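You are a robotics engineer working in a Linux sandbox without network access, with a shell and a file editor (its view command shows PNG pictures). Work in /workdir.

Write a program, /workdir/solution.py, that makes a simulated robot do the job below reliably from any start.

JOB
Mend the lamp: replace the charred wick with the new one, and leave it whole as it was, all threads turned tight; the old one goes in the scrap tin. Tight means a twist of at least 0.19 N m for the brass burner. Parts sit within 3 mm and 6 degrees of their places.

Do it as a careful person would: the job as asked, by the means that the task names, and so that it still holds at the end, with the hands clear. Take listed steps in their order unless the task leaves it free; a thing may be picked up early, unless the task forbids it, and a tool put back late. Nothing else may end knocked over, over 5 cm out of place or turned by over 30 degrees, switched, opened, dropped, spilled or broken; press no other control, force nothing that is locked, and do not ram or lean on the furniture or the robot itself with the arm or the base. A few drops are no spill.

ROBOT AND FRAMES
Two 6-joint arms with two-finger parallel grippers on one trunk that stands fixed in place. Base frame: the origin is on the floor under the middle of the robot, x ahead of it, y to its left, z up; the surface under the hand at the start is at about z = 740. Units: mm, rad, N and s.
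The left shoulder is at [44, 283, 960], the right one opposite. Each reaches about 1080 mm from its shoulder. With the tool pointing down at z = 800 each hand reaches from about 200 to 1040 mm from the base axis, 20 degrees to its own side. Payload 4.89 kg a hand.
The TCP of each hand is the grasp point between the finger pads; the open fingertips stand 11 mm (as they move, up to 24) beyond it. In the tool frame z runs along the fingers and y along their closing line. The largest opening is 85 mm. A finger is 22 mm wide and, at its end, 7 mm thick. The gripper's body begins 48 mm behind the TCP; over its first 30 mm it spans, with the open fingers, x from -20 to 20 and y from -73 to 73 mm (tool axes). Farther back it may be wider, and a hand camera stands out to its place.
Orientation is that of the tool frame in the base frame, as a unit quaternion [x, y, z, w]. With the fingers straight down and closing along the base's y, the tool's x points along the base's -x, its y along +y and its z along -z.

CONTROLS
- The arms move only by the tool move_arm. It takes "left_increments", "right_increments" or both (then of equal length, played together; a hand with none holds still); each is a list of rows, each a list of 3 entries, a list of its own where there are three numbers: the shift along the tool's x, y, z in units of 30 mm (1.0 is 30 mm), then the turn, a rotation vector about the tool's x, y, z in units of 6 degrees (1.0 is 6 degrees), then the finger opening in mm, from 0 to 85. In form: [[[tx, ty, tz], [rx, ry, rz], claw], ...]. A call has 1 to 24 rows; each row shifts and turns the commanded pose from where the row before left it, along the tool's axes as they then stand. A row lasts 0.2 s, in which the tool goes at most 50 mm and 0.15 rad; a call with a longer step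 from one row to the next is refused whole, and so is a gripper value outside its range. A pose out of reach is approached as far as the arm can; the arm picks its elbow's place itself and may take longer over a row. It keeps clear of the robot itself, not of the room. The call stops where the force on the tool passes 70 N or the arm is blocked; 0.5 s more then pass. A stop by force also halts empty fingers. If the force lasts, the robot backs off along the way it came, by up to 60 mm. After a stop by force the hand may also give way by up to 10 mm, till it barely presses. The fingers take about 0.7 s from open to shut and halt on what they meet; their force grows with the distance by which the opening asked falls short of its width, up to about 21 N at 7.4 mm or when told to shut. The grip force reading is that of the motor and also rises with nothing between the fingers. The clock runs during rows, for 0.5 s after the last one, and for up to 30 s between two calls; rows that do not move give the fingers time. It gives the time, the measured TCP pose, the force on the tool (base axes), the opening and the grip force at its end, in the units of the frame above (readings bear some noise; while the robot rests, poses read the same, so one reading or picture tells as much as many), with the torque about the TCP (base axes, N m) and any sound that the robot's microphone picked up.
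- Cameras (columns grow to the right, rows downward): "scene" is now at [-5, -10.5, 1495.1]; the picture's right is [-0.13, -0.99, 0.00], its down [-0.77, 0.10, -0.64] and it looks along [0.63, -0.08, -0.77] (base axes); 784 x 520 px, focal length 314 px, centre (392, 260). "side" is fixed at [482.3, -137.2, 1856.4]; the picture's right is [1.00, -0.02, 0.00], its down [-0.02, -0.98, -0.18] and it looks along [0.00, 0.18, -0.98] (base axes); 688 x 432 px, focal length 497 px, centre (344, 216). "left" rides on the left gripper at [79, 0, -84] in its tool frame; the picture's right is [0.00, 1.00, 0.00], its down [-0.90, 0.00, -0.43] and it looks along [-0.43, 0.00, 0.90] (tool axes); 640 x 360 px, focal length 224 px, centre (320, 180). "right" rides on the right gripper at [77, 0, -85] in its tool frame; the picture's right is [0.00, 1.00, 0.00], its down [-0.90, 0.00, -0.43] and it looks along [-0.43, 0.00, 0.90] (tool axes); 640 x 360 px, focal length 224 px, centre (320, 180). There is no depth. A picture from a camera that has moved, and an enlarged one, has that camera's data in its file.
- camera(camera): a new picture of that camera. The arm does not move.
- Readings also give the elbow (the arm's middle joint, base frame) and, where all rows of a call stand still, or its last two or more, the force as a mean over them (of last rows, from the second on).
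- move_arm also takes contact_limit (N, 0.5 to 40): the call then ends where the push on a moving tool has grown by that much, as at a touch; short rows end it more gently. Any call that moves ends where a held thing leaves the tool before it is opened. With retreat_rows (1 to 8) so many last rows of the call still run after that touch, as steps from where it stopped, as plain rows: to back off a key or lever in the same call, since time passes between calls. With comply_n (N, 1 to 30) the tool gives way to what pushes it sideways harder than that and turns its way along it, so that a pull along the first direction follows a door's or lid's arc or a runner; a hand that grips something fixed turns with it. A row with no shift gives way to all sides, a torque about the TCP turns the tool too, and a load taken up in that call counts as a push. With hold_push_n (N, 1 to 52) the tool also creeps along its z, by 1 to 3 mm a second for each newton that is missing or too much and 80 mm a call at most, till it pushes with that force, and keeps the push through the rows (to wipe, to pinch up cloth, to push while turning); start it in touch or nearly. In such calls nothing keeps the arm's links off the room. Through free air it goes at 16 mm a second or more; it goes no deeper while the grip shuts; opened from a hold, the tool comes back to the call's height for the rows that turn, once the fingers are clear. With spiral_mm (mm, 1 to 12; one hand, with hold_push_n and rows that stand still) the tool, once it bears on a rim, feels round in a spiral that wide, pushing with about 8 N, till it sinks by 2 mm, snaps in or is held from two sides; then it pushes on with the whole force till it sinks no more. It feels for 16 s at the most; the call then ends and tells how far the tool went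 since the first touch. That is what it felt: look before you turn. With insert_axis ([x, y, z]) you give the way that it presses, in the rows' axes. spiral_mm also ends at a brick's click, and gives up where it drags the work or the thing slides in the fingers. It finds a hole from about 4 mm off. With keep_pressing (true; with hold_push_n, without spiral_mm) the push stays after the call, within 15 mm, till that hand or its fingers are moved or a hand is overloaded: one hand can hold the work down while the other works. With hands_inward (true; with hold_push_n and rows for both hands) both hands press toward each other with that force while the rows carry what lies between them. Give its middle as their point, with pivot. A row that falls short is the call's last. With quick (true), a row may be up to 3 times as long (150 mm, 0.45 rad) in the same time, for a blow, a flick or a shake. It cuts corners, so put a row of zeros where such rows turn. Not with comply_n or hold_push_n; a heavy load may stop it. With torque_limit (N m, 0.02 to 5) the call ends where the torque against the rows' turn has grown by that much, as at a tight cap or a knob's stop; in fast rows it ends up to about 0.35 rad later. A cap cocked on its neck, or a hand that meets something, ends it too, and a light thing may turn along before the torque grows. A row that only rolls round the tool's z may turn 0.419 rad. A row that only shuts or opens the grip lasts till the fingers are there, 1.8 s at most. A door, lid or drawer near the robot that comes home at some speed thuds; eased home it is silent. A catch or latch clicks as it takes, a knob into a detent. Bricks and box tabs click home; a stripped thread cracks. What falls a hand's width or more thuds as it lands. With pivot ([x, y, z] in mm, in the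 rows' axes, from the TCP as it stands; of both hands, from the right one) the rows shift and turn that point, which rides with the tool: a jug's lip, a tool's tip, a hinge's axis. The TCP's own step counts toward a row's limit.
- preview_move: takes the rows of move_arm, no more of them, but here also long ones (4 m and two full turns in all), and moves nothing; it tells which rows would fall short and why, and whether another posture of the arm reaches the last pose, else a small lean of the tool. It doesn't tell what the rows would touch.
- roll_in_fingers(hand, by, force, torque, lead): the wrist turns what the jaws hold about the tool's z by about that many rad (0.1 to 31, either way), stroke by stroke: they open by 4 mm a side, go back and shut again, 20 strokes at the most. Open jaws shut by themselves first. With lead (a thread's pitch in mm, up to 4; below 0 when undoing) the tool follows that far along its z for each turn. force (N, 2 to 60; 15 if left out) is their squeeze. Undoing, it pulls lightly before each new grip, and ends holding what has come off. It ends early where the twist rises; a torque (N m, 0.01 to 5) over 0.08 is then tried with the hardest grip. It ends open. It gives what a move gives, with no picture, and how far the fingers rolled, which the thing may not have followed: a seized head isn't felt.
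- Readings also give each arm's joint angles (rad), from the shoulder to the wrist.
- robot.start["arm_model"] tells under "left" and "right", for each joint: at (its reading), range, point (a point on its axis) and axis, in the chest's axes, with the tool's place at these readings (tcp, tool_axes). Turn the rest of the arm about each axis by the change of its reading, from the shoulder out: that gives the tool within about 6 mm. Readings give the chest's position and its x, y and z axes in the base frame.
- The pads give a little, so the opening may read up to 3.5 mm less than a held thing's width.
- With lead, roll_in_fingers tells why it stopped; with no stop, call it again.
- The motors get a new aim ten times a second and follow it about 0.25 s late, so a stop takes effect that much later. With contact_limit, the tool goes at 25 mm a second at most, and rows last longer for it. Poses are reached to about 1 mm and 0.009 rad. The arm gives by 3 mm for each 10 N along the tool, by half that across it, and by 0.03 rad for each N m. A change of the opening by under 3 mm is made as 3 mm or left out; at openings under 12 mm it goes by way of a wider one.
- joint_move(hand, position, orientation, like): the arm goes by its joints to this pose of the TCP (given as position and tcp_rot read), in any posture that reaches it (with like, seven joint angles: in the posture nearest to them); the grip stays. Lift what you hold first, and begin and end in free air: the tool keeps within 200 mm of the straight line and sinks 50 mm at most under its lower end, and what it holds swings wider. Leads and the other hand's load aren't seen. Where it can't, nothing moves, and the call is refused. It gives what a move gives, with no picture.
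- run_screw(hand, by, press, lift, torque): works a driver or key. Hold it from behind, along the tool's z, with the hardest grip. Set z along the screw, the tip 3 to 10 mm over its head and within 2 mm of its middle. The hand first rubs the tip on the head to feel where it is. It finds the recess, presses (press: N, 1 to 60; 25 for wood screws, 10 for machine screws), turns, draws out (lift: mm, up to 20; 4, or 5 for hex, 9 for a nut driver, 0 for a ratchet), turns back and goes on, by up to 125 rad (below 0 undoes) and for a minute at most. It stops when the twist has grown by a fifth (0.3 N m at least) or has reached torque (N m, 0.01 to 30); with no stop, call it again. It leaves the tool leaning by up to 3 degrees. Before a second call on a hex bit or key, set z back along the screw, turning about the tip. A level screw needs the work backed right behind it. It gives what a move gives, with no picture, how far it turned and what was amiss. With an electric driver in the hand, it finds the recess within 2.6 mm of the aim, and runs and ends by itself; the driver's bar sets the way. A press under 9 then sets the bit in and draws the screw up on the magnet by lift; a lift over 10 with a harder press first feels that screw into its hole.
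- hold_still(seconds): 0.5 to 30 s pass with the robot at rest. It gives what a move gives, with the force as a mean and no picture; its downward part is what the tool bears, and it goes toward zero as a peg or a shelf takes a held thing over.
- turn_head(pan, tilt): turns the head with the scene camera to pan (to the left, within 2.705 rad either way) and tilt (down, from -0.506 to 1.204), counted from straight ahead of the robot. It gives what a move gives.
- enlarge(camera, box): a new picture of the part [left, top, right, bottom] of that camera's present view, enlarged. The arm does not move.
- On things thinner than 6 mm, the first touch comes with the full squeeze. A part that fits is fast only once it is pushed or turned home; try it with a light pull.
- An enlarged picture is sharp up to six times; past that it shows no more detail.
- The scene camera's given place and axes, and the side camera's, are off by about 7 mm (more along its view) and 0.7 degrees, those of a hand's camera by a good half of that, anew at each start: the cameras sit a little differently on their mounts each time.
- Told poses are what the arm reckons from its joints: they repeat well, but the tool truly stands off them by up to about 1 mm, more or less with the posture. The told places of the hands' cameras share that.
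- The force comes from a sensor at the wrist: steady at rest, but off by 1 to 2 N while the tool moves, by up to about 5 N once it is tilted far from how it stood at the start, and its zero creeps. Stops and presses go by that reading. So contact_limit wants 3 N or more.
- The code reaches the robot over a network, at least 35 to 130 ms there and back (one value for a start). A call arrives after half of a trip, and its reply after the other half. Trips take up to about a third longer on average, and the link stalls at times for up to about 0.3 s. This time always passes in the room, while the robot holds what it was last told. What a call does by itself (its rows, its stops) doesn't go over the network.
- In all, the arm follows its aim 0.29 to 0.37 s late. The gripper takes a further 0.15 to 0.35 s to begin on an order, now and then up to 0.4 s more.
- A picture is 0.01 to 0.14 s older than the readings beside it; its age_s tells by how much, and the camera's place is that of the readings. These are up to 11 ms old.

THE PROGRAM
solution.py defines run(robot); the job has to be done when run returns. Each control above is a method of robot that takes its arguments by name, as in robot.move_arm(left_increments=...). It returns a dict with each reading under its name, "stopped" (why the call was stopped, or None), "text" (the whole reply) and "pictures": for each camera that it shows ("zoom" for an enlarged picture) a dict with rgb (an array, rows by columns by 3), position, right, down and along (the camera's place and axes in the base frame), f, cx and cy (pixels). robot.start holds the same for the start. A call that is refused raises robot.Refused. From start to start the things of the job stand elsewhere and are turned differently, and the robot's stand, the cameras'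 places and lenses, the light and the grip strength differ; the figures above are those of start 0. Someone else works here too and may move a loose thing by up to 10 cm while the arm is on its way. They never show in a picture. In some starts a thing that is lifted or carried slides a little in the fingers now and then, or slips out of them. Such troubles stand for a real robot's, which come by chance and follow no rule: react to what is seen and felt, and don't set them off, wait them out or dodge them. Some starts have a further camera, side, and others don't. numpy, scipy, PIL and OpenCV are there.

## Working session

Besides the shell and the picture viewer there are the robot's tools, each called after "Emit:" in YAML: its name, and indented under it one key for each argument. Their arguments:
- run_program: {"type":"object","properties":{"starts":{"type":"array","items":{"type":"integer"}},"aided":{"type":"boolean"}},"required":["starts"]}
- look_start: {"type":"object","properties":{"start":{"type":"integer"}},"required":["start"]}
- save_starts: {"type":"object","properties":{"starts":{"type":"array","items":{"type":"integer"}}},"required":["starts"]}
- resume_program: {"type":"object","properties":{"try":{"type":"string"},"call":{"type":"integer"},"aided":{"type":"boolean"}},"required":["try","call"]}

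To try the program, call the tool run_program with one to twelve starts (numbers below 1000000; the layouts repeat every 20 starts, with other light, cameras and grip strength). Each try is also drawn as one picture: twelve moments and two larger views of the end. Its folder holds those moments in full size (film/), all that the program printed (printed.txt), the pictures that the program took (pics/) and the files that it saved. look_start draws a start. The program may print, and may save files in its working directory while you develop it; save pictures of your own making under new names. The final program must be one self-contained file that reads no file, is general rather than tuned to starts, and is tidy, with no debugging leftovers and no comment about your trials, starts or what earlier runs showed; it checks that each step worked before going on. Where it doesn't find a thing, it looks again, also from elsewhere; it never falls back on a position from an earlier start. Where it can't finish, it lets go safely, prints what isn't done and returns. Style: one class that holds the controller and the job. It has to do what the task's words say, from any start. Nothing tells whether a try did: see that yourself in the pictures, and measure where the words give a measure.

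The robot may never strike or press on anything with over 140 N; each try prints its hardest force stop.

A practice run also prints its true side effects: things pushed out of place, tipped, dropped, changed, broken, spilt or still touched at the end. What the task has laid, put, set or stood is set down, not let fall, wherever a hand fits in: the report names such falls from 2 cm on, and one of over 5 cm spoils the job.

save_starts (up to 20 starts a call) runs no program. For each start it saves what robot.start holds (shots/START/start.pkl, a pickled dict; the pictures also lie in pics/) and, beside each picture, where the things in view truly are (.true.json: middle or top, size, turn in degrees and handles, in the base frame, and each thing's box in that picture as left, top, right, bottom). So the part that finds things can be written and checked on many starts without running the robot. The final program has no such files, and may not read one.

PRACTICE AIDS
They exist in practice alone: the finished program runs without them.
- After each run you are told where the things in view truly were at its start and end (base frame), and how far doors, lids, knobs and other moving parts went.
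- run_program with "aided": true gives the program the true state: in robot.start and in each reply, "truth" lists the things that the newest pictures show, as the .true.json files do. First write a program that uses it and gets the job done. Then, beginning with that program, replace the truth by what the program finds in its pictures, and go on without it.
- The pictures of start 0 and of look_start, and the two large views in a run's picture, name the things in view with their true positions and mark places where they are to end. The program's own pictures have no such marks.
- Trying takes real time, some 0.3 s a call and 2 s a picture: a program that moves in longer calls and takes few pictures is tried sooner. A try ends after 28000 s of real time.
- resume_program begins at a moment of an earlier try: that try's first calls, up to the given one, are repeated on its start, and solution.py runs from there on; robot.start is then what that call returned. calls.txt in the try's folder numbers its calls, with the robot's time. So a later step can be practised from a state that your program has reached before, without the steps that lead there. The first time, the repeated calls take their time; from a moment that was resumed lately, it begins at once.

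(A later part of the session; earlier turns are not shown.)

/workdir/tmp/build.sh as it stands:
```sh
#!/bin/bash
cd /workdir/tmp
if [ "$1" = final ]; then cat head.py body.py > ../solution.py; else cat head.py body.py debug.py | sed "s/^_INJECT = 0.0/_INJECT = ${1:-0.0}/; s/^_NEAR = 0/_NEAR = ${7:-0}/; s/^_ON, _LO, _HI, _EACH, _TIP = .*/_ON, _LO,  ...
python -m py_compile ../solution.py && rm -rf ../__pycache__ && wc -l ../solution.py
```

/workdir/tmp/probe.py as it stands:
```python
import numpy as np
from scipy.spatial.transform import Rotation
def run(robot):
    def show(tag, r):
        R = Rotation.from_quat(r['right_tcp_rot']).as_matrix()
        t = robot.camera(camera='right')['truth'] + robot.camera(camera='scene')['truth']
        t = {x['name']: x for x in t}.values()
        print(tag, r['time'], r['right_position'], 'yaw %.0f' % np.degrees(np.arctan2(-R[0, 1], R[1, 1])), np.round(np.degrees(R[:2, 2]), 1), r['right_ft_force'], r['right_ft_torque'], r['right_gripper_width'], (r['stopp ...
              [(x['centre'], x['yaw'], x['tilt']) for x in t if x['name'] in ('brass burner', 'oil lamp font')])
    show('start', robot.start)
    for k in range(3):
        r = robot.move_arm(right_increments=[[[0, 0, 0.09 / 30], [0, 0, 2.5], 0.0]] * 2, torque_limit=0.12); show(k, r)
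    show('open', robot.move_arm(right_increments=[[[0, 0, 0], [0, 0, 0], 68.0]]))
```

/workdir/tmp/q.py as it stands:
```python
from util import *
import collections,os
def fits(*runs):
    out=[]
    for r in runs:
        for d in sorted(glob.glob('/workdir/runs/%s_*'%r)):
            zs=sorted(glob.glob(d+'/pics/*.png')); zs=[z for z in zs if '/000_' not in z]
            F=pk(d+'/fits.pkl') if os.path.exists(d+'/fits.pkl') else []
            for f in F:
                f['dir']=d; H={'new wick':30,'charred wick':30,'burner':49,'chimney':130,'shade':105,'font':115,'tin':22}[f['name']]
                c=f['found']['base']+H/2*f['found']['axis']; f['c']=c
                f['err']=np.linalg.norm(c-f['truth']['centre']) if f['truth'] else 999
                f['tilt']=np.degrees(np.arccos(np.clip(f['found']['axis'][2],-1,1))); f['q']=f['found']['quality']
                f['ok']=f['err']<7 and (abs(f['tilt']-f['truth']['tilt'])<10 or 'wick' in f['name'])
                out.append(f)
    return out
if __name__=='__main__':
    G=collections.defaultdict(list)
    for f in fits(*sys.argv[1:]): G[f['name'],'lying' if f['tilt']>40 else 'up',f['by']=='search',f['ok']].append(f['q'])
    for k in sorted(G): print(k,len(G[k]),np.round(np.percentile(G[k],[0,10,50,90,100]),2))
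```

```bash
cd /workdir/tmp; cp ../solution.py probe.py; ./build.sh final; python - <<'E'
from q import *
A=[f for f in fits('034','035','036','038') if f['name']=='burner' and f['by']=='sight' and f['spread']==(8,) and f['truth'] and f['truth']['centre'][2]>830]
E=np.array([f['c']-f['truth']['centre'] for f in A]); print(len(A),E.mean(0).round(2),E.std(0).round(2),np.abs(E).max(0).round(2),np.percentile([f['q'] for f in A],[0,10,50]).round(2))
E
```

```text
1436 ../solution.py
46 [-0.12  0.1   0.48] [0.5  0.65 0.15] [0.9  1.39 0.5 ] [0.63 0.64 0.66]
```

```bash
cd /workdir/runs; for d in 033_start14[0-4] 03[5-8]_start*; do [ -f $d/log.txt ] && awk -v d=$d '/ at \[/{at=$0} /> screw_in/{on=1; sub(/.* at /,"",at); printf "%s %s z:", d, at} on&&/ Tz .* z /{ if(n++<7) printf " %s",$NF} /> let_go/{if(on)print ""; on=0;n=0}' $d/log.txt; done | cut -c1-150
```

```text
033_start140 [539.1, -63.6, 860.0] F [0.2, 0.3, -2.7] z: 859.7 859.4 858.2 856.9 856.4 856.4 856.4
033_start141 [754.6, 270.0, 859.1] F [-0.2, 0.3, 0.3] z: 858.5 859.0 858.2 857.1 856.0 856.0 856.0
033_start142 [686.1, 80.1, 860.1] F [-0.8, 0.0, -0.1] z: 860.0 859.8 858.5 857.1 856.5 856.5 856.5
033_start143 [658.1, 201.5, 861.5] F [-0.3, -0.2, 1.4] z: 861.0 859.2 858.2 856.7 856.1 856.1 856.1
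033_start144 [802.3, 83.1, 860.0] F [0.0, -0.8, 1.3] z: 859.5 858.5 857.9 856.8 856.3 856.3 856.3
035_start142 [686.4, 79.6, 860.2] F [-0.2, -0.5, 0.1] z: 859.7 859.2 857.7 856.4 856.0 856.0 856.0
035_start67 [828.5, 86.7, 860.4] F [0.0, 0.3, 0.2] z: 859.9 859.2 857.8 857.1 856.1 856.1 856.1
035_start68 [618.6, 83.9, 861.5] F [-2.4, -0.5, -0.7] z: 862.2 860.8 858.3 857.0 855.8 855.8 855.8
035_start69 [764.6, 244.7, 860.0] F [-0.7, 2.2, 0.6] z: 859.6 858.9 858.2 856.8 856.4 856.4 856.4
035_start71 [644.3, 59.4, 860.7] F [0.5, -0.3, 0.5] z: 860.2 859.8 858.2 856.2 855.9 855.9 855.8
035_start73 [718.7, 61.0, 865.5] F [-0.1, 0.0, 0.1] z: 865.0 859.4 858.3 856.4 856.4 856.4 856.4
035_start74 [626.2, 197.0, 860.2] F [-0.4, 0.2, 0.5] z: 859.9 858.5 857.7 856.7 856.1 856.1 856.0
036_start61 [752.7, 269.5, 860.5] F [0.0, -1.3, 0.9] z: 859.8 859.0 857.9 856.5 856.1 856.1 856.0
036_start75 [761.5, 140.8, 859.8] F [-4.0, 0.8, 0.2] z: 859.5 859.3 857.7 856.6 856.4 856.4 856.4
036_start76 [765.7, -78.1, 858.8] F [-0.1, -1.9, -2.6] z: 858.6 859.0 858.6 856.7 855.9 855.9 855.9
036_start77 [796.8, 238.7, 860.2] F [0.1, 0.5, 1.4] z: 859.7 858.4 857.4 856.3 856.0 856.0 856.0
036_start79 [704.0, -59.7, 860.3] F [-0.4, 0.9, -0.5] z: 859.9 859.2 857.9 857.0 856.3 856.3 856.3
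038_start157 [797.5, 239.3, 860.9] F [-2.6, 3.0, -1.1] z: 860.2 859.2 857.7 856.7 856.1 856.1 856.0
```

Emit:
resume_program:
  try: "041_start162"
  call: 186
  aided: true

```text
start 162: the program crashed; ended at 333 s after 0 calls; force stops 0; side effects: none; picture: runs/045_start162/film.png
truly, at the start (base frame, mm): oil lamp font middle [685.0, 79.0, 797.0], turned -36.0 degrees; wick middle [484.0, 110.0, 755.0], turned 130.0 degrees; glass chimney middle [685.0, 79.0, 896.0], turned -36.0 degrees; milk glass shade middle [685.0, 79.0, 890.0], turned -36.0 degrees; brass burner middle [685.0, 79.0, 842.0], turned -36.0 degrees; scrap tin top [853.0, -109.0, 744.0], turned -22.0 degrees; lamp leaflet middle [718.0, 377.0, 873.0], turned -45.0 degrees
truly, at the end (base frame, mm): oil lamp font middle [686.0, 80.0, 797.0], turned -35.0 degrees; wick middle [686.0, 80.0, 842.0], turned 114.0 degrees; glass chimney middle [601.0, 223.0, 805.0], turned -33.0 degrees; milk glass shade middle [441.0, 263.0, 792.0], turned -30.0 degrees; brass burner middle [686.0, 80.0, 846.0], turned -30.0 degrees; charred wick middle [853.0, -107.0, 759.0], turned -34.0 degrees; scrap tin top [853.0, -109.0, 744.0], turned -22.0 degrees; scrap tin middle [853.0, -109.0, 751.0], turned -22.0 degrees; lamp leaflet middle [718.0, 377.0, 873.0], turned -45.0 degrees; tree leaflet middle [1022.0, 76.0, 873.0], turned 135.0 degrees
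Traceback (most recent call last):
  File "solution.py", line 604, in mend
    self.find_lamp()
    ~~~~~~~~~~~~~~^^
  File "solution.py", line 1087, in find_lamp
    for place in places[list(peaks(places, values, 80, 2))]:
                        ~~~~^^^^^^^^^^^^^^^^^^^^^^^^^^^^^^
  File "solution.py", line 238, in peaks
    if len(values) and np.isfinite(values.max()):
       ~~~^^^^^^^^
TypeError: len() of unsized object

During handling of the above exception, another exception occurred:

Traceback (most recent call last):
  File "solution.py", line 1436, in run
    LampMender(robot).mend()
    ~~~~~~~~~~~~~~~~~~~~~~^^
  File "solution.py", line 609, in mend
    undone = [f"the {part.name} is not fitted" for part in self.wanted[self.fitted():]] \
                                                                       ~~~~~~~~~~~^^
  File "solution.py", line 639, in fitted
    right = [part is wanted and self.seated(part) and not part.dropped and (self.tight or part is not self.burner)
                                ~~~~~~~~~~~^^^^^^
  File "solution.py", line 766, in seated
    return thing is self.font or (thing in self.stack and thing.axis is UP and thing.base[2] == TABLE + thing.seat
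                                                                               ~~~~~~~~~~^^^
TypeError: 'NoneType' object is not subscriptable
```

```bash
cd /workdir; cat > solution.py <<'E'
import numpy as np
from scipy.spatial.transform import Rotation
def run(robot):
    def show(tag, r):
        R = Rotation.from_quat(r['right_tcp_rot']).as_matrix()
        t = robot.camera(camera='right')['truth'] + robot.camera(camera='scene')['truth']
        t = {x['name']: x for x in t}.values()
        print(tag, r['time'], r['right_position'], 'yaw %.0f' % np.degrees(np.arctan2(-R[0, 1], R[1, 1])), np.round(np.degrees(R[:2, 2]), 1), r['right_ft_force'], r['right_ft_torque'], r['right_gripper_width'], (r['stopped'] or '')[:30],
              [(x['centre'], x['yaw'], x['tilt']) for x in t if x['name'] in ('brass burner', 'oil lamp font')])
    show('start', robot.start)
    show('still', robot.hold_still(seconds=1))
    for n in range(3):
        show('shut', robot.move_arm(right_increments=[[[0, 0, 0], [0, 0, 0], 0.0]]))
        show('roll', robot.move_arm(right_increments=[[[0, 0, 0.09 / 30], [0, 0, 30 / 11], 0.0]] * 11, torque_limit=0.12))
        show('open', robot.move_arm(right_increments=[[[0, 0, 0], [0, 0, 0], 68.0]]))
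        show('back', robot.move_arm(right_increments=[[[0, 0, 0], [0, 0, -3.75], 68.0]] * 8 + [[[0, 0, 0], [0, 0, 0], 68.0]]))
E
```

```text
(no output)
```

Emit:
resume_program:
  try: "041_start162"
  call: 186
  aided: true

```text
start 162: the program ran to its end; ended at 367 s after 41 calls; force stops 0; side effects: none; picture: runs/046_start162/film.png
truly, at the start (base frame, mm): oil lamp font middle [685.0, 79.0, 797.0], turned -36.0 degrees; wick middle [484.0, 110.0, 755.0], turned 130.0 degrees; glass chimney middle [685.0, 79.0, 896.0], turned -36.0 degrees; milk glass shade middle [685.0, 79.0, 890.0], turned -36.0 degrees; brass burner middle [685.0, 79.0, 842.0], turned -36.0 degrees; scrap tin top [853.0, -109.0, 744.0], turned -22.0 degrees; lamp leaflet middle [718.0, 377.0, 873.0], turned -45.0 degrees
truly, at the end (base frame, mm): oil lamp font middle [687.0, 84.0, 797.0], turned -41.0 degrees; wick middle [687.0, 84.0, 842.0], turned 114.0 degrees; glass chimney middle [601.0, 223.0, 805.0], turned -33.0 degrees; milk glass shade middle [441.0, 263.0, 792.0], turned -30.0 degrees; brass burner middle [687.0, 84.0, 844.0], turned 150.0 degrees; charred wick middle [853.0, -107.0, 759.0], turned -34.0 degrees; scrap tin top [853.0, -109.0, 744.0], turned -22.0 degrees; scrap tin middle [853.0, -109.0, 751.0], turned -22.0 degrees; lamp leaflet middle [718.0, 377.0, 873.0], turned -45.0 degrees; tree leaflet middle [1022.0, 76.0, 873.0], turned 135.0 degrees
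start 332.8 [687.5, 81.1, 859.7] yaw 135 [-0.2  0.1] [0.0, -0.9, 0.1] [0.16, 0.01, 0.02] 68.9  [([686.0, 80.0, 797.0], -35.0, 0), ([686.0, 80.0, 846.0], -30.0, 0)]
still 334.6 [687.4, 81.3, 859.5] yaw 135 [-0.2  0.1] [-0.2, -0.7, 0.2] [0.14, 0.0, 0.02] 68.9  [([686.0, 80.0, 797.0], -35.0, 0), ([686.0, 80.0, 846.0], -30.0, 0)]
shut 336.9 [686.1, 80.1, 859.5] yaw 135 [-0.4  0. ] [-4.3, -4.5, 0.1] [0.2, -0.07, 0.01] 53.2  [([686.0, 80.0, 798.0], -35.0, 0), ([686.0, 80.0, 847.0], -30.0, 0)]
roll 340.1 [685.4, 81.9, 858.4] yaw -45 [-0.2  0.2] [-5.9, -1.7, 0.9] [0.16, -0.02, 0.05] 53.2  [([686.0, 82.0, 798.0], -37.0, 0), ([686.0, 82.0, 846.0], 150.0, 0)]
open 342.1 [685.1, 82.0, 858.3] yaw -45 [0.  0.1] [0.5, -1.2, -0.5] [0.16, 0.08, 0.01] 68.9  [([686.0, 82.0, 797.0], -37.0, 0), ([686.0, 82.0, 846.0], 150.0, 0)]
back 344.9 [687.1, 81.0, 858.2] yaw 135 [-0.1  0.1] [-0.1, -1.2, -0.2] [0.19, -0.02, 0.01] 68.9  [([686.0, 82.0, 797.0], -37.0, 0), ([686.0, 82.0, 846.0], 150.0, 0)]
shut 347.1 [686.8, 80.7, 858.2] yaw 135 [-0.2  0.2] [-4.0, -4.9, 0.7] [0.21, -0.06, 0.02] 53.2  [([686.0, 82.0, 798.0], -37.0, 0), ([686.0, 82.0, 846.0], 150.0, 0)]
roll 350.3 [685.9, 83.7, 857.7] yaw -45 [-0.2  0.6] [-2.9, 4.5, 0.1] [0.32, 0.05, 0.03] 53.2  [([687.0, 83.0, 798.0], -40.0, 1), ([687.0, 82.0, 845.0], -30.0, 1)]
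open 352.9 [685.3, 84.7, 857.1] yaw -45 [-0.3  0.4] [0.0, -0.9, -0.6] [0.13, 0.01, -0.01] 68.9  [([687.0, 84.0, 797.0], -40.0, 0), ([687.0, 84.0, 845.0], -30.0, 0)]
back 355.7 [687.4, 81.2, 857.2] yaw 135 [-0.1  0. ] [0.4, -1.0, 0.0] [0.14, 0.08, -0.01] 68.9  [([687.0, 84.0, 797.0], -40.0, 0), ([687.0, 84.0, 845.0], -30.0, 0)]
shut 358.2 [688.2, 81.6, 857.7] yaw 135 [-0.1  0.1] [3.6, 2.2, -0.9] [0.16, 0.01, -0.02] 53.2  [([686.0, 84.0, 798.0], -40.0, 0), ([686.0, 83.0, 845.0], -30.0, 0)]
roll 361.4 [686.1, 84.4, 857.3] yaw -45 [-0.5  0.7] [-3.4, 6.1, 0.5] [0.46, 0.06, 0.05] 53.2  [([687.0, 83.0, 798.0], -41.0, 1), ([688.0, 83.0, 844.0], 150.0, 1)]
open 363.9 [685.4, 85.7, 856.5] yaw -45 [-0.3  0.5] [0.8, -0.8, 0.3] [0.11, 0.11, 0.0] 68.9  [([687.0, 84.0, 797.0], -41.0, 0), ([687.0, 84.0, 844.0], 150.0, 0)]
back 366.7 [687.6, 81.4, 856.0] yaw 135 [-0.1  0. ] [0.1, -1.4, 0.0] [0.2, 0.03, 0.01] 68.9  [([687.0, 84.0, 797.0], -41.0, 0), ([687.0, 84.0, 844.0], 150.0, 0)]
```

```bash
cd /workdir/tmp; ./build.sh final; cmp /workdir/solution.py final_041.py && echo same; cat build.sh; wc -l head.py body.py debug.py
```

```text
1436 ../solution.py
same
#!/bin/bash
cd /workdir/tmp
if [ "$1" = final ]; then cat head.py body.py > ../solution.py; else cat head.py body.py debug.py | sed "s/^_INJECT = 0.0/_INJECT = ${1:-0.0}/; s/^_NEAR = 0/_NEAR = ${7:-0}/; s/^_ON, _LO, _HI, _EACH, _TIP = .*/_ON, _LO, _HI, _EACH, _TIP = '${2:-}', ${3:-20}, ${4:-420}, ${5:-2}, ${6:-0}/" > ../solution.py; fi
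python -m py_compile ../solution.py && rm -rf ../__pycache__ && wc -l ../solution.py
  572 head.py
  864 body.py
  127 debug.py
 1563 total
```

```bash
cd /workdir/tmp; sed -n 1,520p head.py
```

```text
"""Mend an oil lamp: take it apart, change its wick and put it together again.

Lengths are in mm and angles in rad, in the robot's base frame unless said otherwise.
The lamp's parts are solids of revolution; they are found by fitting their outlines
to the edges in the pictures of the hand cameras.
"""
from contextlib import suppress
from types import SimpleNamespace as Record

import cv2
import numpy as np
from scipy.ndimage import gaussian_filter1d
from scipy.optimize import least_squares
from scipy.spatial.transform import Rotation

UP = np.array([0.0, 0.0, 1.0])
HANDS = {"left": 1.0, "right": -1.0}
TABLE = 740.0            # height of the table top
BACKDROP = 270.0         # height of the leaflets that stand along its back
CLUTTER = 80.0           # height allowed for anything else on it
LEAD = 1 / np.pi         # how far the burner's thread takes it for each rad
THREAD_TURN = 4 * np.pi  # from where that thread catches till it is tight
TIGHT = 0.31             # N m, well over what is asked and under what turns the font along
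PINCH = 14.0             # how far beyond the TCP the pads bear on a part
FINGERTIP = 25.0         # how far beyond the TCP the fingers reach at most
HOVER = 65.0             # how far above its grip the hand stops to look at a part
FAINTEST = 0.012         # the slope of brightness at which an edge counts half
SEEN = 0.33              # the least quality of a fit that counts as seeing the thing
SURE = 0.42              # the same for a thing that was searched for
PLAIN = 0.6              # the quality at which no better fit is looked for
PATIENCE = 12            # how many setbacks are put right before giving up

# The arm: upper arm and forearm together, stretched and folded, the wrist's offset and link, and the tool.
ARM_SPAN, ARM_FOLD, WRIST_OFFSET, WRIST_LINK, TOOL_LENGTH = 817.0, 220.0, 127.0, 100.0, 242.0
HANDS_APART = 180.0      # how near the working hand may come to the idle one
YAWS = np.radians(np.arange(-165, 166, 15))
SPINS = np.radians([0, -12, 12, -24, 24])
SLIGHT_LEANS = np.radians([0, 8, 15, 22])

# A map of the table top.
CELL = 4.0
CELLS = np.stack(np.meshgrid(np.arange(200, 1200, CELL), np.arange(-800, 800, CELL), [TABLE],
                             indexing="ij"), -1)[:, :, 0]


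# ---------------------------------------------------------------- the things of the job
# A profile lists the corners of a thing's side as (radius, level). Rings are its round edges as
# (radius, level, half the arc that shows, in degrees). A part sits seat above the table when it is
# on the lamp, with so much play; the TCP holds it at the level grip, where it is width wide. It
# can be held at up to steepest degrees to its axis, and may come to rest at the given tilts;
# the last of these is the one at which it is laid down for a new grip.

def shape(height, radius, rings, contour=(), faintest=FAINTEST):
    """The edges that a round thing shows."""
    sides = list(zip(contour[:-1], contour[1:]))
    return Record(height=height, radius=radius, rings=rings, sides=sides, faintest=faintest)


def solid(name, profile, rings, contour=(), side_rings=None, under_rings=None, faintest=FAINTEST,
          seat=0, tilts=(), **handling):
    """A round thing that shows rings and contour from above, and other rings and its profile from elsewhere."""
    radius, height = np.max(profile, 0)
    above = shape(height, radius, rings, contour, faintest)
    aside = shape(height, radius, side_rings, profile, faintest) if side_rings else above
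    below = shape(height, radius, under_rings, contour, faintest) if under_rings else aside
    return Record(name=name, profile=np.array(profile), height=height, radius=radius, above=above, aside=aside,
                  below=below, seat=seat, tilts=np.radians(tilts), base=None, axis=UP, dropped=False, **handling)


def whole_lamp():
    return shape(221, 64, [(28, 203, 180), (17.8, 221, 120), (64.2, 104, 90), (56, 2, 60)],
                 [(60, 104), (60, 123), (54, 151), (39, 171), (27.5, 180)])


def font():
    return solid("font", [(56, 0), (56, 60), (23, 87), (7, 115)], [(6.8, 115, 180), (19.1, 87, 110), (23, 76, 80)])


def wick(name, width, charred):
    profile = [(12.6, 0), (12.3, 30)]
    return solid(name, profile, [(12.25, 30, 180), (9.5, 30, 180), (12.6, 10, 70), (12.6, 0, 70)], profile,
                 [(12.25, 30, 85), (12.6, 10, 80), (12.6, 0, 85)],
                 [(12.6, 0, 180), (9.6, 0, 180), (12.6, 10, 70), (12.25, 30, 70)],
                 seat=87, play=1.0, grip=37, width=width, opening=48, steepest=135, tilts=[180, 90], charred=charred)


def burner():
    return solid("burner", [(23, 0), (64.2, 14), (64.2, 26), (14.6, 49)],
                 [(9.0, 49, 180), (50.8, 17, 180), (14.6, 47, 180), (62, 26, 180), (64.4, 26, 180)],
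                 under_rings=[(63.5, 14, 180), (50.4, 14, 180), (14.2, 7, 180), (21, 0, 180), (24.9, 0, 180)],
                 seat=78, play=1.5, grip=38.4, width=54.2, opening=68, steepest=45, tilts=[18, 35, 55, 157, 180])


def chimney():
    return solid("chimney", [(22.2, 0), (22.3, 23), (29.6, 42.5), (29.2, 56.5), (18.2, 83), (17.7, 130)],
                 [(17.8, 130, 180), (15.75, 130, 180), (29.8, 45, 80), (22.5, 0, 45)], [(17.7, 88), (17.7, 128)],
                 [(17.8, 130, 180), (22.2, 0, 180)], faintest=FAINTEST / 4,
                 seat=91, play=1.5, grip=114, width=34.1, opening=60, steepest=120, tilts=[30, 55, 80, 98.7])


def shade():
    return solid("shade", [(58.5, 0), (60.5, 25), (54.5, 53), (39, 73), (27.4, 82), (27.6, 105)],
                 [(28.03, 105, 180), (24.88, 105, 180), (60.5, 25, 75)], [(60.5, 25), (54.5, 53), (39, 73), (27.5, 82)],
                 [(28, 105, 70), (60.1, 20.5, 60), (59.7, 15, 60), (58.5, 0, 70)],
                 seat=98, play=2.0, grip=103, width=53.6, opening=80, steepest=90, tilts=[25, 55, 102, 117])


def scrap_tin():
    return solid("tin", [(82, 0), (82, 22)], [(82, 22, 180)], half=np.array([64.0, 49.0]), floor=4.0, yaw=0.0)


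# ---------------------------------------------------------------- geometry

def length(v):
    return np.linalg.norm(v, axis=-1)


def unit(v):
    return v / np.maximum(length(v), 1e-9)[..., None]


def turn_by(vector):
    return Rotation.from_rotvec(vector).as_matrix()


def turn_of(matrix):
    return Rotation.from_matrix(matrix).as_rotvec()


def other_hand(hand):
    return next(other for other in HANDS if other != hand)


def at_height(point, z):
    return np.array([point[0], point[1], z], float)


def tool_down(yaw, lean=0.0):
    """The tool pointing down, with its camera behind it and its tip leaning toward yaw."""
    return turn_by(yaw * UP) @ np.diag([-1.0, 1.0, -1.0]) @ turn_by([0, -lean, 0])


def yaw_of(rotation):
    return np.arctan2(-rotation[0, 1], rotation[1, 1])


def tilted(axis):
    """The shortest turn from the vertical to axis."""
    side = np.cross(UP, axis) + [1e-7, 0, 0]
    return turn_by(unit(side) * np.arctan2(length(side), axis[2]))


def grip_pose(part, base, axis, yaw, lean):
    """The tool's pose for holding a part; yaw and lean count as if the part stood upright."""
    rotation = tilted(axis) @ tool_down(yaw, lean)
    along, across = (FINGERTIP - PINCH) * np.array([np.cos(lean), abs(np.sin(lean))])
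    pinch = base + (part.grip - FINGERTIP + along + across) * axis
    if abs(lean) > 0.5:
        # The fingers' corners must not stand out beyond the side on which the part may lie.
        inward = unit(rotation[:, 2] - np.cos(lean) * -axis)
        pinch = pinch - max(0.0, abs(along) + across + 2 - part.width / 2) * inward
    return pinch - PINCH * rotation[:, 2], rotation


def slack(part):
    """How far a held part can slide before it leaves the fingers."""
    return part.height - part.grip + FINGERTIP


def resting(part, places, tilt, heading):
    """Bases and axes of a part that rests on the given places with its top tilted toward heading."""
    axes = np.sin(tilt) * np.stack([np.cos(heading), np.sin(heading), 0 * heading], -1) + np.cos(tilt) * UP
    lift = (part.profile @ [np.sin(tilt), -np.cos(tilt)]).max()
    return places - part.height / 2 * axes * [1, 1, 0] + lift * UP, axes


def middle(thing, pose=None):
    """The middle of a thing, where it is or at another pose."""
    pose = pose or thing
    return pose.base + thing.height / 2 * pose.axis


def columns(thing):
    """Upright columns that together take in a thing, or the walls of the tin: x, y, radius, top."""
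    if thing.name == "tin":
        corners = thing.half * [(1, 1), (-1, 1), (-1, -1), (1, -1), (1, 1)]
        rim = np.linspace(corners[:-1], corners[1:], 16).reshape(-1, 2) @ turn_by(thing.yaw * UP)[:2, :2].T
        return np.c_[thing.base[:2] + rim, np.tile([2, TABLE + thing.height], (len(rim), 1))]
    radii, levels = np.linspace(thing.profile[:-1], thing.profile[1:], 4).reshape(-1, 2).T
    centres = thing.base + levels[:, None] * thing.axis
    return np.c_[centres[:, :2], radii, centres[:, 2] + radii * length(thing.axis[:2])]


def lowest_point(thing, base, axis):
    return base[2] + (thing.profile @ [-length(axis[:2]), axis[2]]).min()


def hand_body(opening):
    """The hand as spheres in the tool frame: x, y, z, radius."""
    pad = opening / 2
    tip = np.sqrt(57.5 ** 2 - (pad - 5.5) ** 2) - 33
    finger = np.array([(1, -7), (2, -20), (6, -33), (16, -42), (25, -51)]) + [pad, tip]
    finger = np.vstack([finger, np.linspace(finger[-1], (62, -80), 4)[1:]])
    fingers = [(x, side * y, z, 7) for x in (-6, 6) for side in (-1, 1) for y, z in finger]
    housing = [(0, 22, -70, 22), (0, -22, -70, 22), (0, 0, -100, 43), (0, 0, -150, 45), (0, 0, -TOOL_LENGTH, 60)]
    camera_and_box = [(80, 0, -102, 30), (-40, 12, -95, 19), (-40, -12, -95, 19)]
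    return np.array(fingers + housing + camera_and_box)


OPEN_HAND = hand_body(85)


def waypoints(start, goal, step, turn):
    """Poses from start to goal; the yaw never passes the wrist's end stop."""
    yaws = yaw_of(start[1]), yaw_of(goal[1])
    first, last = (turn_by(-yaw * UP) @ pose[1] for yaw, pose in zip(yaws, (start, goal)))
    shift, spin, tilt = goal[0] - start[0], yaws[1] - yaws[0], turn_of(first.T @ last)
    count = int(np.ceil(max(length(shift) / step, (abs(spin) + length(tilt)) / turn, 1)))

    def shares(size, least):
        # The arm ignores very small steps, so a small change is made in fewer rows.
        steps = np.clip(size // least, 1, count)
        return np.ceil(np.arange(count + 1) * steps / count) / steps

    return [(start[0] + a * shift, turn_by((yaws[0] + b * spin) * UP) @ first @ turn_by(c * tilt))
            for a, b, c in zip(shares(length(shift), 0.15), shares(abs(spin), 0.01), shares(length(tilt), 0.01))]


def grid(centre, half, step):
    ticks = np.arange(-int(half / step), int(half / step) + 1) * step
    return centre + np.stack(np.meshgrid(ticks, ticks, [0.0]), -1).reshape(-1, 3)


def peaks(places, values, apart, count):
    """The indices of the best places, no two of them closer than apart."""
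    values = np.array(values, float)
    for _ in range(count):
        if len(values) and np.isfinite(values.max()):
            best = values.argmax()
            values[length(places - places[best]) < apart] = -np.inf
            yield best


# ---------------------------------------------------------------- pictures

def make_view(picture, mount):
    axes = np.column_stack([picture[key] for key in ("right", "down", "along")])
    view = Record(image=np.sqrt(picture["rgb"].astype(np.float32) / 255), fields={}, hidden=None,
                  f=picture["f"], centre=np.array([picture["cx"], picture["cy"]]) - 0.5,
                  told=(np.array(picture["position"], float), turn_by(turn_of(axes))))
    return remount(view, mount)


def remount(view, mount):
    """Correct the told pose of the camera by mount: a shift and a turn in its own axes."""
    position, axes = view.told
    view.position, view.axes = position + axes @ mount[:3], axes @ turn_by(mount[3:])
    return view


def project(view, points):
    local = (points - view.position) @ view.axes
    return view.centre + view.f * local[..., :2] / np.maximum(local[..., 2:], 1.0)


def in_frame(view, pixels, margin=2.0):
    size = np.array(view.image.shape[1::-1])
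    return ((pixels > margin) & (pixels < size - 1 - margin)).all(-1)


def sample(image, pixels, border=cv2.BORDER_REPLICATE):
    flat = pixels.reshape(-1, 2).astype(np.float32)
    block = np.resize(flat, (-(-len(flat) // 1024), 1024, 2))
    values = cv2.remap(image, block, None, cv2.INTER_LINEAR, borderMode=border)
    return values.reshape(-1, image.shape[2])[:len(flat)].reshape(*pixels.shape[:-1], -1)


def slopes(image):
    return [cv2.Sobel(image, cv2.CV_32F, *order) / 8 for order in ((1, 0), (0, 1))]


def edge_field(view, blur, faintest):
    """The direction of the edges as a doubled angle, spread over blur pixels."""
    level = round(2 * np.log2(max(blur, 0.5)))
    if (level, faintest) not in view.fields:
        blur = 2 ** (level / 2)
        fine = float(np.clip(blur / 2, 0.7, 2.0))
        gx, gy = slopes(fine * cv2.GaussianBlur(view.image, (0, 0), fine))
        xx, yy, xy = (gx * gx).sum(-1), (gy * gy).sum(-1), (gx * gy).sum(-1)
        field = np.dstack([xx - yy, 2 * xy]) / (xx + yy + faintest ** 2)[..., None]
        if view.hidden is not None:
            field[view.hidden] = 0
        view.fields[level, faintest] = cv2.GaussianBlur(field, (0, 0), blur)
    return view.fields[level, faintest]


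def hide(view, things, ground):
    """Leave out of account the edges of these things, and all that is not seen against the ground's points."""
    mask = np.ones(view.image.shape[:2], np.uint8)
    pixels = project(view, ground)
    cv2.fillConvexPoly(mask, cv2.convexHull(pixels[in_frame(view, pixels, -50)].astype(np.int32)), 0)
    for thing in things:
        rings = shape(thing.height, thing.radius, [(radius + 3, level, 180) for radius, level in thing.profile])
        pixels = project(view, outline(rings, thing.base[None], thing.axis[None], view.position, 24)[0][0])
        cv2.fillConvexPoly(mask, cv2.convexHull(np.clip(pixels, -1e4, 1e4).astype(np.int32)), 1)
    view.hidden, view.fields = mask > 0, {}


def outline(form, bases, axes, eye, count):
    """Points on the edges of a shape, their tangents and whether they show, for many poses."""
    height = ((eye - bases) * axes).sum(-1)[:, None]
    aside = eye - bases - height * axes
    distance = length(aside)[:, None] + 1e-6
    ones = np.ones((len(bases), 1))
    pieces = []
    for radius, level, arc in form.rings:
        n = max(4, int(count * arc / 180))
        angle = ones * np.radians(arc) * ((np.arange(n) + 0.5) * 2 / n - 1)
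        pieces.append((np.tile([radius, level, 0, 0, 1], (n, 1)), angle, np.isfinite(angle)))
    for (r0, z0), (r1, z1) in form.sides:
        n = max(2, int(count * np.hypot(r1 - r0, z1 - z0) / (4 * form.radius)))
        rows = [r0, z0, r1 - r0, z1 - z0, 0] + np.outer((np.arange(n) + 0.5) / n, [r1 - r0, z1 - z0, 0, 0, 0])
        cosine = (rows[:, 0] - (rows[:, 1] - height) * (r1 - r0) / (z1 - z0)) / distance
        for sign in (1, -1):
            pieces.append((rows, sign * np.arccos(np.clip(cosine, -1, 1)), np.abs(cosine) < 0.95))
    rows, angles, shown = zip(*pieces)
    radius, level, out, up, around = np.vstack(rows).T[..., None]
    angle = np.hstack(angles)[..., None]
    toward = unit(aside + [1e-6, 0, 0])[:, None]
    across = np.cross(axes[:, None], toward)
    outward = np.cos(angle) * toward + np.sin(angle) * across
    sideways = np.cos(angle) * across - np.sin(angle) * toward
    points = bases[:, None] + radius * outward + level * axes[:, None]
    return points, unit(out * outward + up * axes[:, None] + around * sideways), np.hstack(shown)


def agreement(view, points, tangents, shown, tolerance, faintest=FAINTEST):
    """How well edges run along the given points, from -1 to 1, for many poses."""
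    pixels = project(view, points)
    u, v = np.moveaxis(unit(project(view, points + 0.1 * tangents) - pixels), -1, 0)
    blur = tolerance * view.f / np.median(length(points[:, 0] - view.position))
    field = sample(edge_field(view, blur, faintest), pixels, cv2.BORDER_CONSTANT)
    match = field[..., 0] * (v * v - u * u) - field[..., 1] * 2 * u * v
    return (match * shown).sum(-1) / np.maximum(shown.sum(-1), 1)


def score(form, view, bases, axes, tolerance, count=24):
    axes = np.broadcast_to(axes, bases.shape)
    batches = [slice(k, k + 3000) for k in range(0, len(bases), 3000)]
    edges = (outline(form, bases[batch], axes[batch], view.position, count) for batch in batches)
    return np.concatenate([agreement(view, *batch, tolerance, form.faintest) for batch in edges])


def match_edges(form, view, base, axis, reach):
    """For each point of the outline the nearest clear edge: its pixel, its normal, if there is one."""
    points, tangents, shown = (x[0] for x in outline(form, base[None], axis[None], view.position, 72))
    pixels = project(view, points)
    along = unit(project(view, points + 0.1 * tangents) - pixels)
    normal = along[:, ::-1] * [1, -1]
    span = max(2.0, reach * view.f / np.median(length(points - view.position)))
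    steps = np.arange(-np.ceil(span) - 3, np.ceil(span) + 3.1, 0.5)
    lines = pixels[:, None] + steps[:, None] * normal[:, None]
    strip = np.mean([sample(view.image, lines + k * along[:, None]) for k in range(-2, 3)], 0)
    slope = 2 * length(gaussian_filter1d(strip, 2.0, axis=1, order=1, mode="nearest"))
    inner = slope[:, 1:-1]
    merit = ((inner >= slope[:, :-2]) & (inner > slope[:, 2:]) & (np.abs(steps[1:-1]) <= span)) \
        * np.minimum(inner, 0.05) * np.exp(-(steps[1:-1] / span) ** 2)
    best = merit.argmax(1) + 1
    before, top, after = (slope[np.arange(len(best)), best + k] for k in (-1, 0, 1))
    shift = steps[best] + 0.25 * (before - after) / np.minimum(before - 2 * top + after, -1e-9)
    found = shown & (merit.max(1) > 0) & (top > 0.6 * form.faintest) & in_frame(view, pixels, span)
    return pixels + np.where(found, shift, 0)[:, None] * normal, normal, found


def misfit(form, view, base, axis, edges):
    """How far the matched edges lie off the outline, in mm."""
    points = outline(form, base[None], axis[None], view.position, 72)[0][0]
    pixels, normal, found = edges
    return (((project(view, points) - pixels) * normal).sum(-1) * length(points - view.position) / view.f)[found]


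def posed(form, base, axis, changes):
    """Poses after changes: three shifts, then a swing to the side and a nod about the shape's top."""
    side = unit(np.cross(UP, axis) + [1e-7, 0, 0])
    axes = unit(axis + changes[:, 3:4] * side + changes[:, 4:5] * np.cross(side, axis))
    return base + changes[:, :3] + form.height * (axis - axes), axes


def fit(form, view, base, axis, aside, rise=0.0, tilt=0.0, swing=0.0):
    """The pose within the given bounds that suits the picture best, and how well it does."""
    spread = np.array([aside, aside, rise, max(tilt, swing), tilt], float)
    lever = np.array([1, 1, 1] + [max(form.height, form.radius) / 2] * 2)
    random = np.random.default_rng(0)
    step = 0.3
    while (count := np.prod(np.maximum(spread * lever / step, 1))) > 4000:
        step *= 1.2
    changes = np.vstack([np.zeros(5), random.uniform(-1, 1, (int(count) + 200, 5)) * spread])
    while True:
        best = changes[np.argsort(-score(form, view, *posed(form, base, axis, changes), step))[:24]]
        if step <= 0.3:
            break
        jitter = random.normal(size=(24, 24, 5)) * np.minimum(0.7 * step / lever, spread / 2)
        jitter[:, 0] = 0
        changes = np.clip((best[:, None] + jitter).reshape(-1, 5), -spread, spread)
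        step *= 0.75

    def pose(share):
        return [x[0] for x in posed(form, base, axis, share[None] * spread)]

    share = best[0] / np.maximum(spread, 1e-9)
    for reach in (0.8, 0.6):
        edges = match_edges(form, view, *pose(share), reach)
        share = least_squares(lambda s: np.r_[misfit(form, view, *pose(s), edges) / 0.15, s],
                              share, loss="soft_l1", max_nfev=12).x
    base, axis = pose(share)
    return Record(base=base, axis=axis, quality=score(form, view, base[None], axis, 0.3, 72)[0])


def fit_lying(thing, view, found, ground):
    """Fit a fallen thing again, lying on the ground, since one view tells its distance and slant poorly."""
    tilt = min(thing.tilts[thing.tilts > 1.5], key=lambda tilt: abs(np.cos(tilt) - found.axis[2]))
    base, axis = resting(thing, ground * UP, tilt, np.arctan2(found.axis[1], found.axis[0]))
    centre = middle(thing, found)
    ray = unit(centre - view.position)
    base = base + at_height(centre + ray * (base + thing.height / 2 * axis - centre)[2] / min(ray[2], -0.5), 0)
    return fit(aspect(thing, view, base, axis), view, base, axis, 12, 1.5, 0.02, 0.2)


def best_first(fits):
    return sorted(fits, key=lambda found: -found.quality)


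def aspect(thing, view, base, axis):
    """The edges that a thing at this pose shows in a view."""
    facing = unit(view.position - base - thing.height / 2 * axis) @ axis
    return thing.above if facing > 0.6 else thing.below if facing < -0.6 else thing.aside


def guesses(thing, view, places, tilt):
    """The few poses with this tilt, resting on one of the places, that suit a view best."""
    step = min(np.sqrt(thing.height) * (0.7 if tilt else 0.4), 0.15 * np.sqrt(len(places)))
    headings = max(1.0, np.pi * thing.height * np.sin(tilt) / step)
    random = np.random.default_rng(0)
    count = int(len(places) * (CELL / step) ** 2 * headings) + 1
    spots = random.choice(places, count) + random.uniform(-0.5, 0.5, (count, 3)) * [CELL, CELL, 0]
    bases, axes = resting(thing, spots, tilt, random.uniform(-np.pi, np.pi, count))
    edges = thing.above if tilt < 0.9 else thing.aside if tilt < 2.3 else thing.below
    values = score(edges, view, bases, axes, step, 12)
    for k in peaks(bases, values, 4 * step, 3):
        spot, heading, spread = spots[k], np.arctan2(axes[k, 1], axes[k, 0]), step
        while spread > min(1.0, step / 3):
            tries = spot + random.normal(size=(300, 3)) * [spread, spread, 0]
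            turns = heading + random.normal(size=300) * 2 * spread / thing.height
            spread *= 0.6
            merits = score(edges, view, *resting(thing, tries, tilt, turns), spread)
            spot, heading = tries[merits.argmax()], turns[merits.argmax()]
        base, axis = resting(thing, spot, tilt, heading)
        yield Record(base=base, axis=axis, quality=merits.max())


def likeliest(thing, view, options):
    """The guesses for several pairs of places and tilt, the best first."""
    return best_first(pose for option in options for pose in guesses(thing, view, *option))


def warmth(colours):
    return np.log((colours[..., 0] + 0.02) / (colours[..., 2] + 0.02))


def brass_specks(view, places, size):
    """How much warmer in colour a thing of this size at each place is than nearly all that is round it."""
    centres = places + size * UP
    image = cv2.GaussianBlur(view.image, (0, 0), 0.3 * size * view.f / (view.position[2] - TABLE))
    around = [warmth(sample(image, project(view, centres + turn_by(angle * UP) @ [2 * size, 0, 0])))
              for angle in np.arange(0, 2 * np.pi, 0.4)]
    pixels = project(view, centres)
    shown = in_frame(view, pixels, 8) & (sample(np.float32(view.hidden)[..., None], pixels)[..., 0] == 0)
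    return shown * (warmth(sample(image, pixels)) - np.percentile(around, 85, axis=0))


def judge_wick(wick, view, found):
    """Turn the fit of a wick so that the brass band is at its base; doubt it if the colours are not this wick's."""
    toward = unit(view.position - middle(wick, found))
    facing, side = toward @ found.axis, unit(np.cross(toward, found.axis))
    table = np.median(view.image, (0, 1))

    def colour(radius, arc, *levels):
        angles = np.linspace(-arc, arc, 9)[:, None, None]
        ring = radius * (np.cos(angles) * np.cross(found.axis, side) + np.sin(angles) * side)
        return np.median(sample(view.image, project(view, found.base + ring + np.outer(levels, found.axis))), (0, 1))

    if abs(facing) > 0.92:
        end = colour(wick.radius - 1.6, 2.8, wick.height * (facing > 0))
        brass = warmth(end) - warmth(table) > 0.18
        reverse = brass == (facing > 0)
        suits = brass or (end.mean() < 0.8 * table.mean()) == wick.charred
    else:
        band, waist, tip = (colour(wick.radius, 0.6, level - 3, level, level + 3) for level in (5, 15, 25))
        reverse = warmth(tip) > warmth(band)
        band, tip = (tip, band) if reverse else (band, tip)
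        sooty = tip.mean() ** 2 < 0.79 * waist.mean() * table.mean()
        suits = warmth(band) - warmth(tip) > 0.1 and sooty == wick.charred
    if reverse:
        found.base, found.axis = found.base + wick.height * found.axis, -found.axis
    found.quality -= 0.05 * reverse + 0.25 * (not suits)


def judge_glass(part, view, found):
    """Trust the fit of a glass part the more, the greener it is than the table beside it."""
    side = unit(np.cross(view.position - found.base, found.axis))
    levels = np.linspace(0.1, 0.9, 11)[:, None] * part.height
    radii = np.interp(levels, part.profile[:, 1], part.profile[:, 0])
    inside, beside = (np.median(sample(view.image, project(view, found.base + levels * found.axis + np.array(
        [out * side, -out * side]))), (0, 1)) for out in (0.6 * radii, radii + 8))
    tint = np.log(inside[1] / inside[0] * beside[0] / beside[1])
    found.quality += np.clip(8 * (tint - 0.018), -0.15, 0.12)


def fit_mount(form, views, base):
    """The error of a camera's mount, and the place of an upright shape that all its views show."""
```

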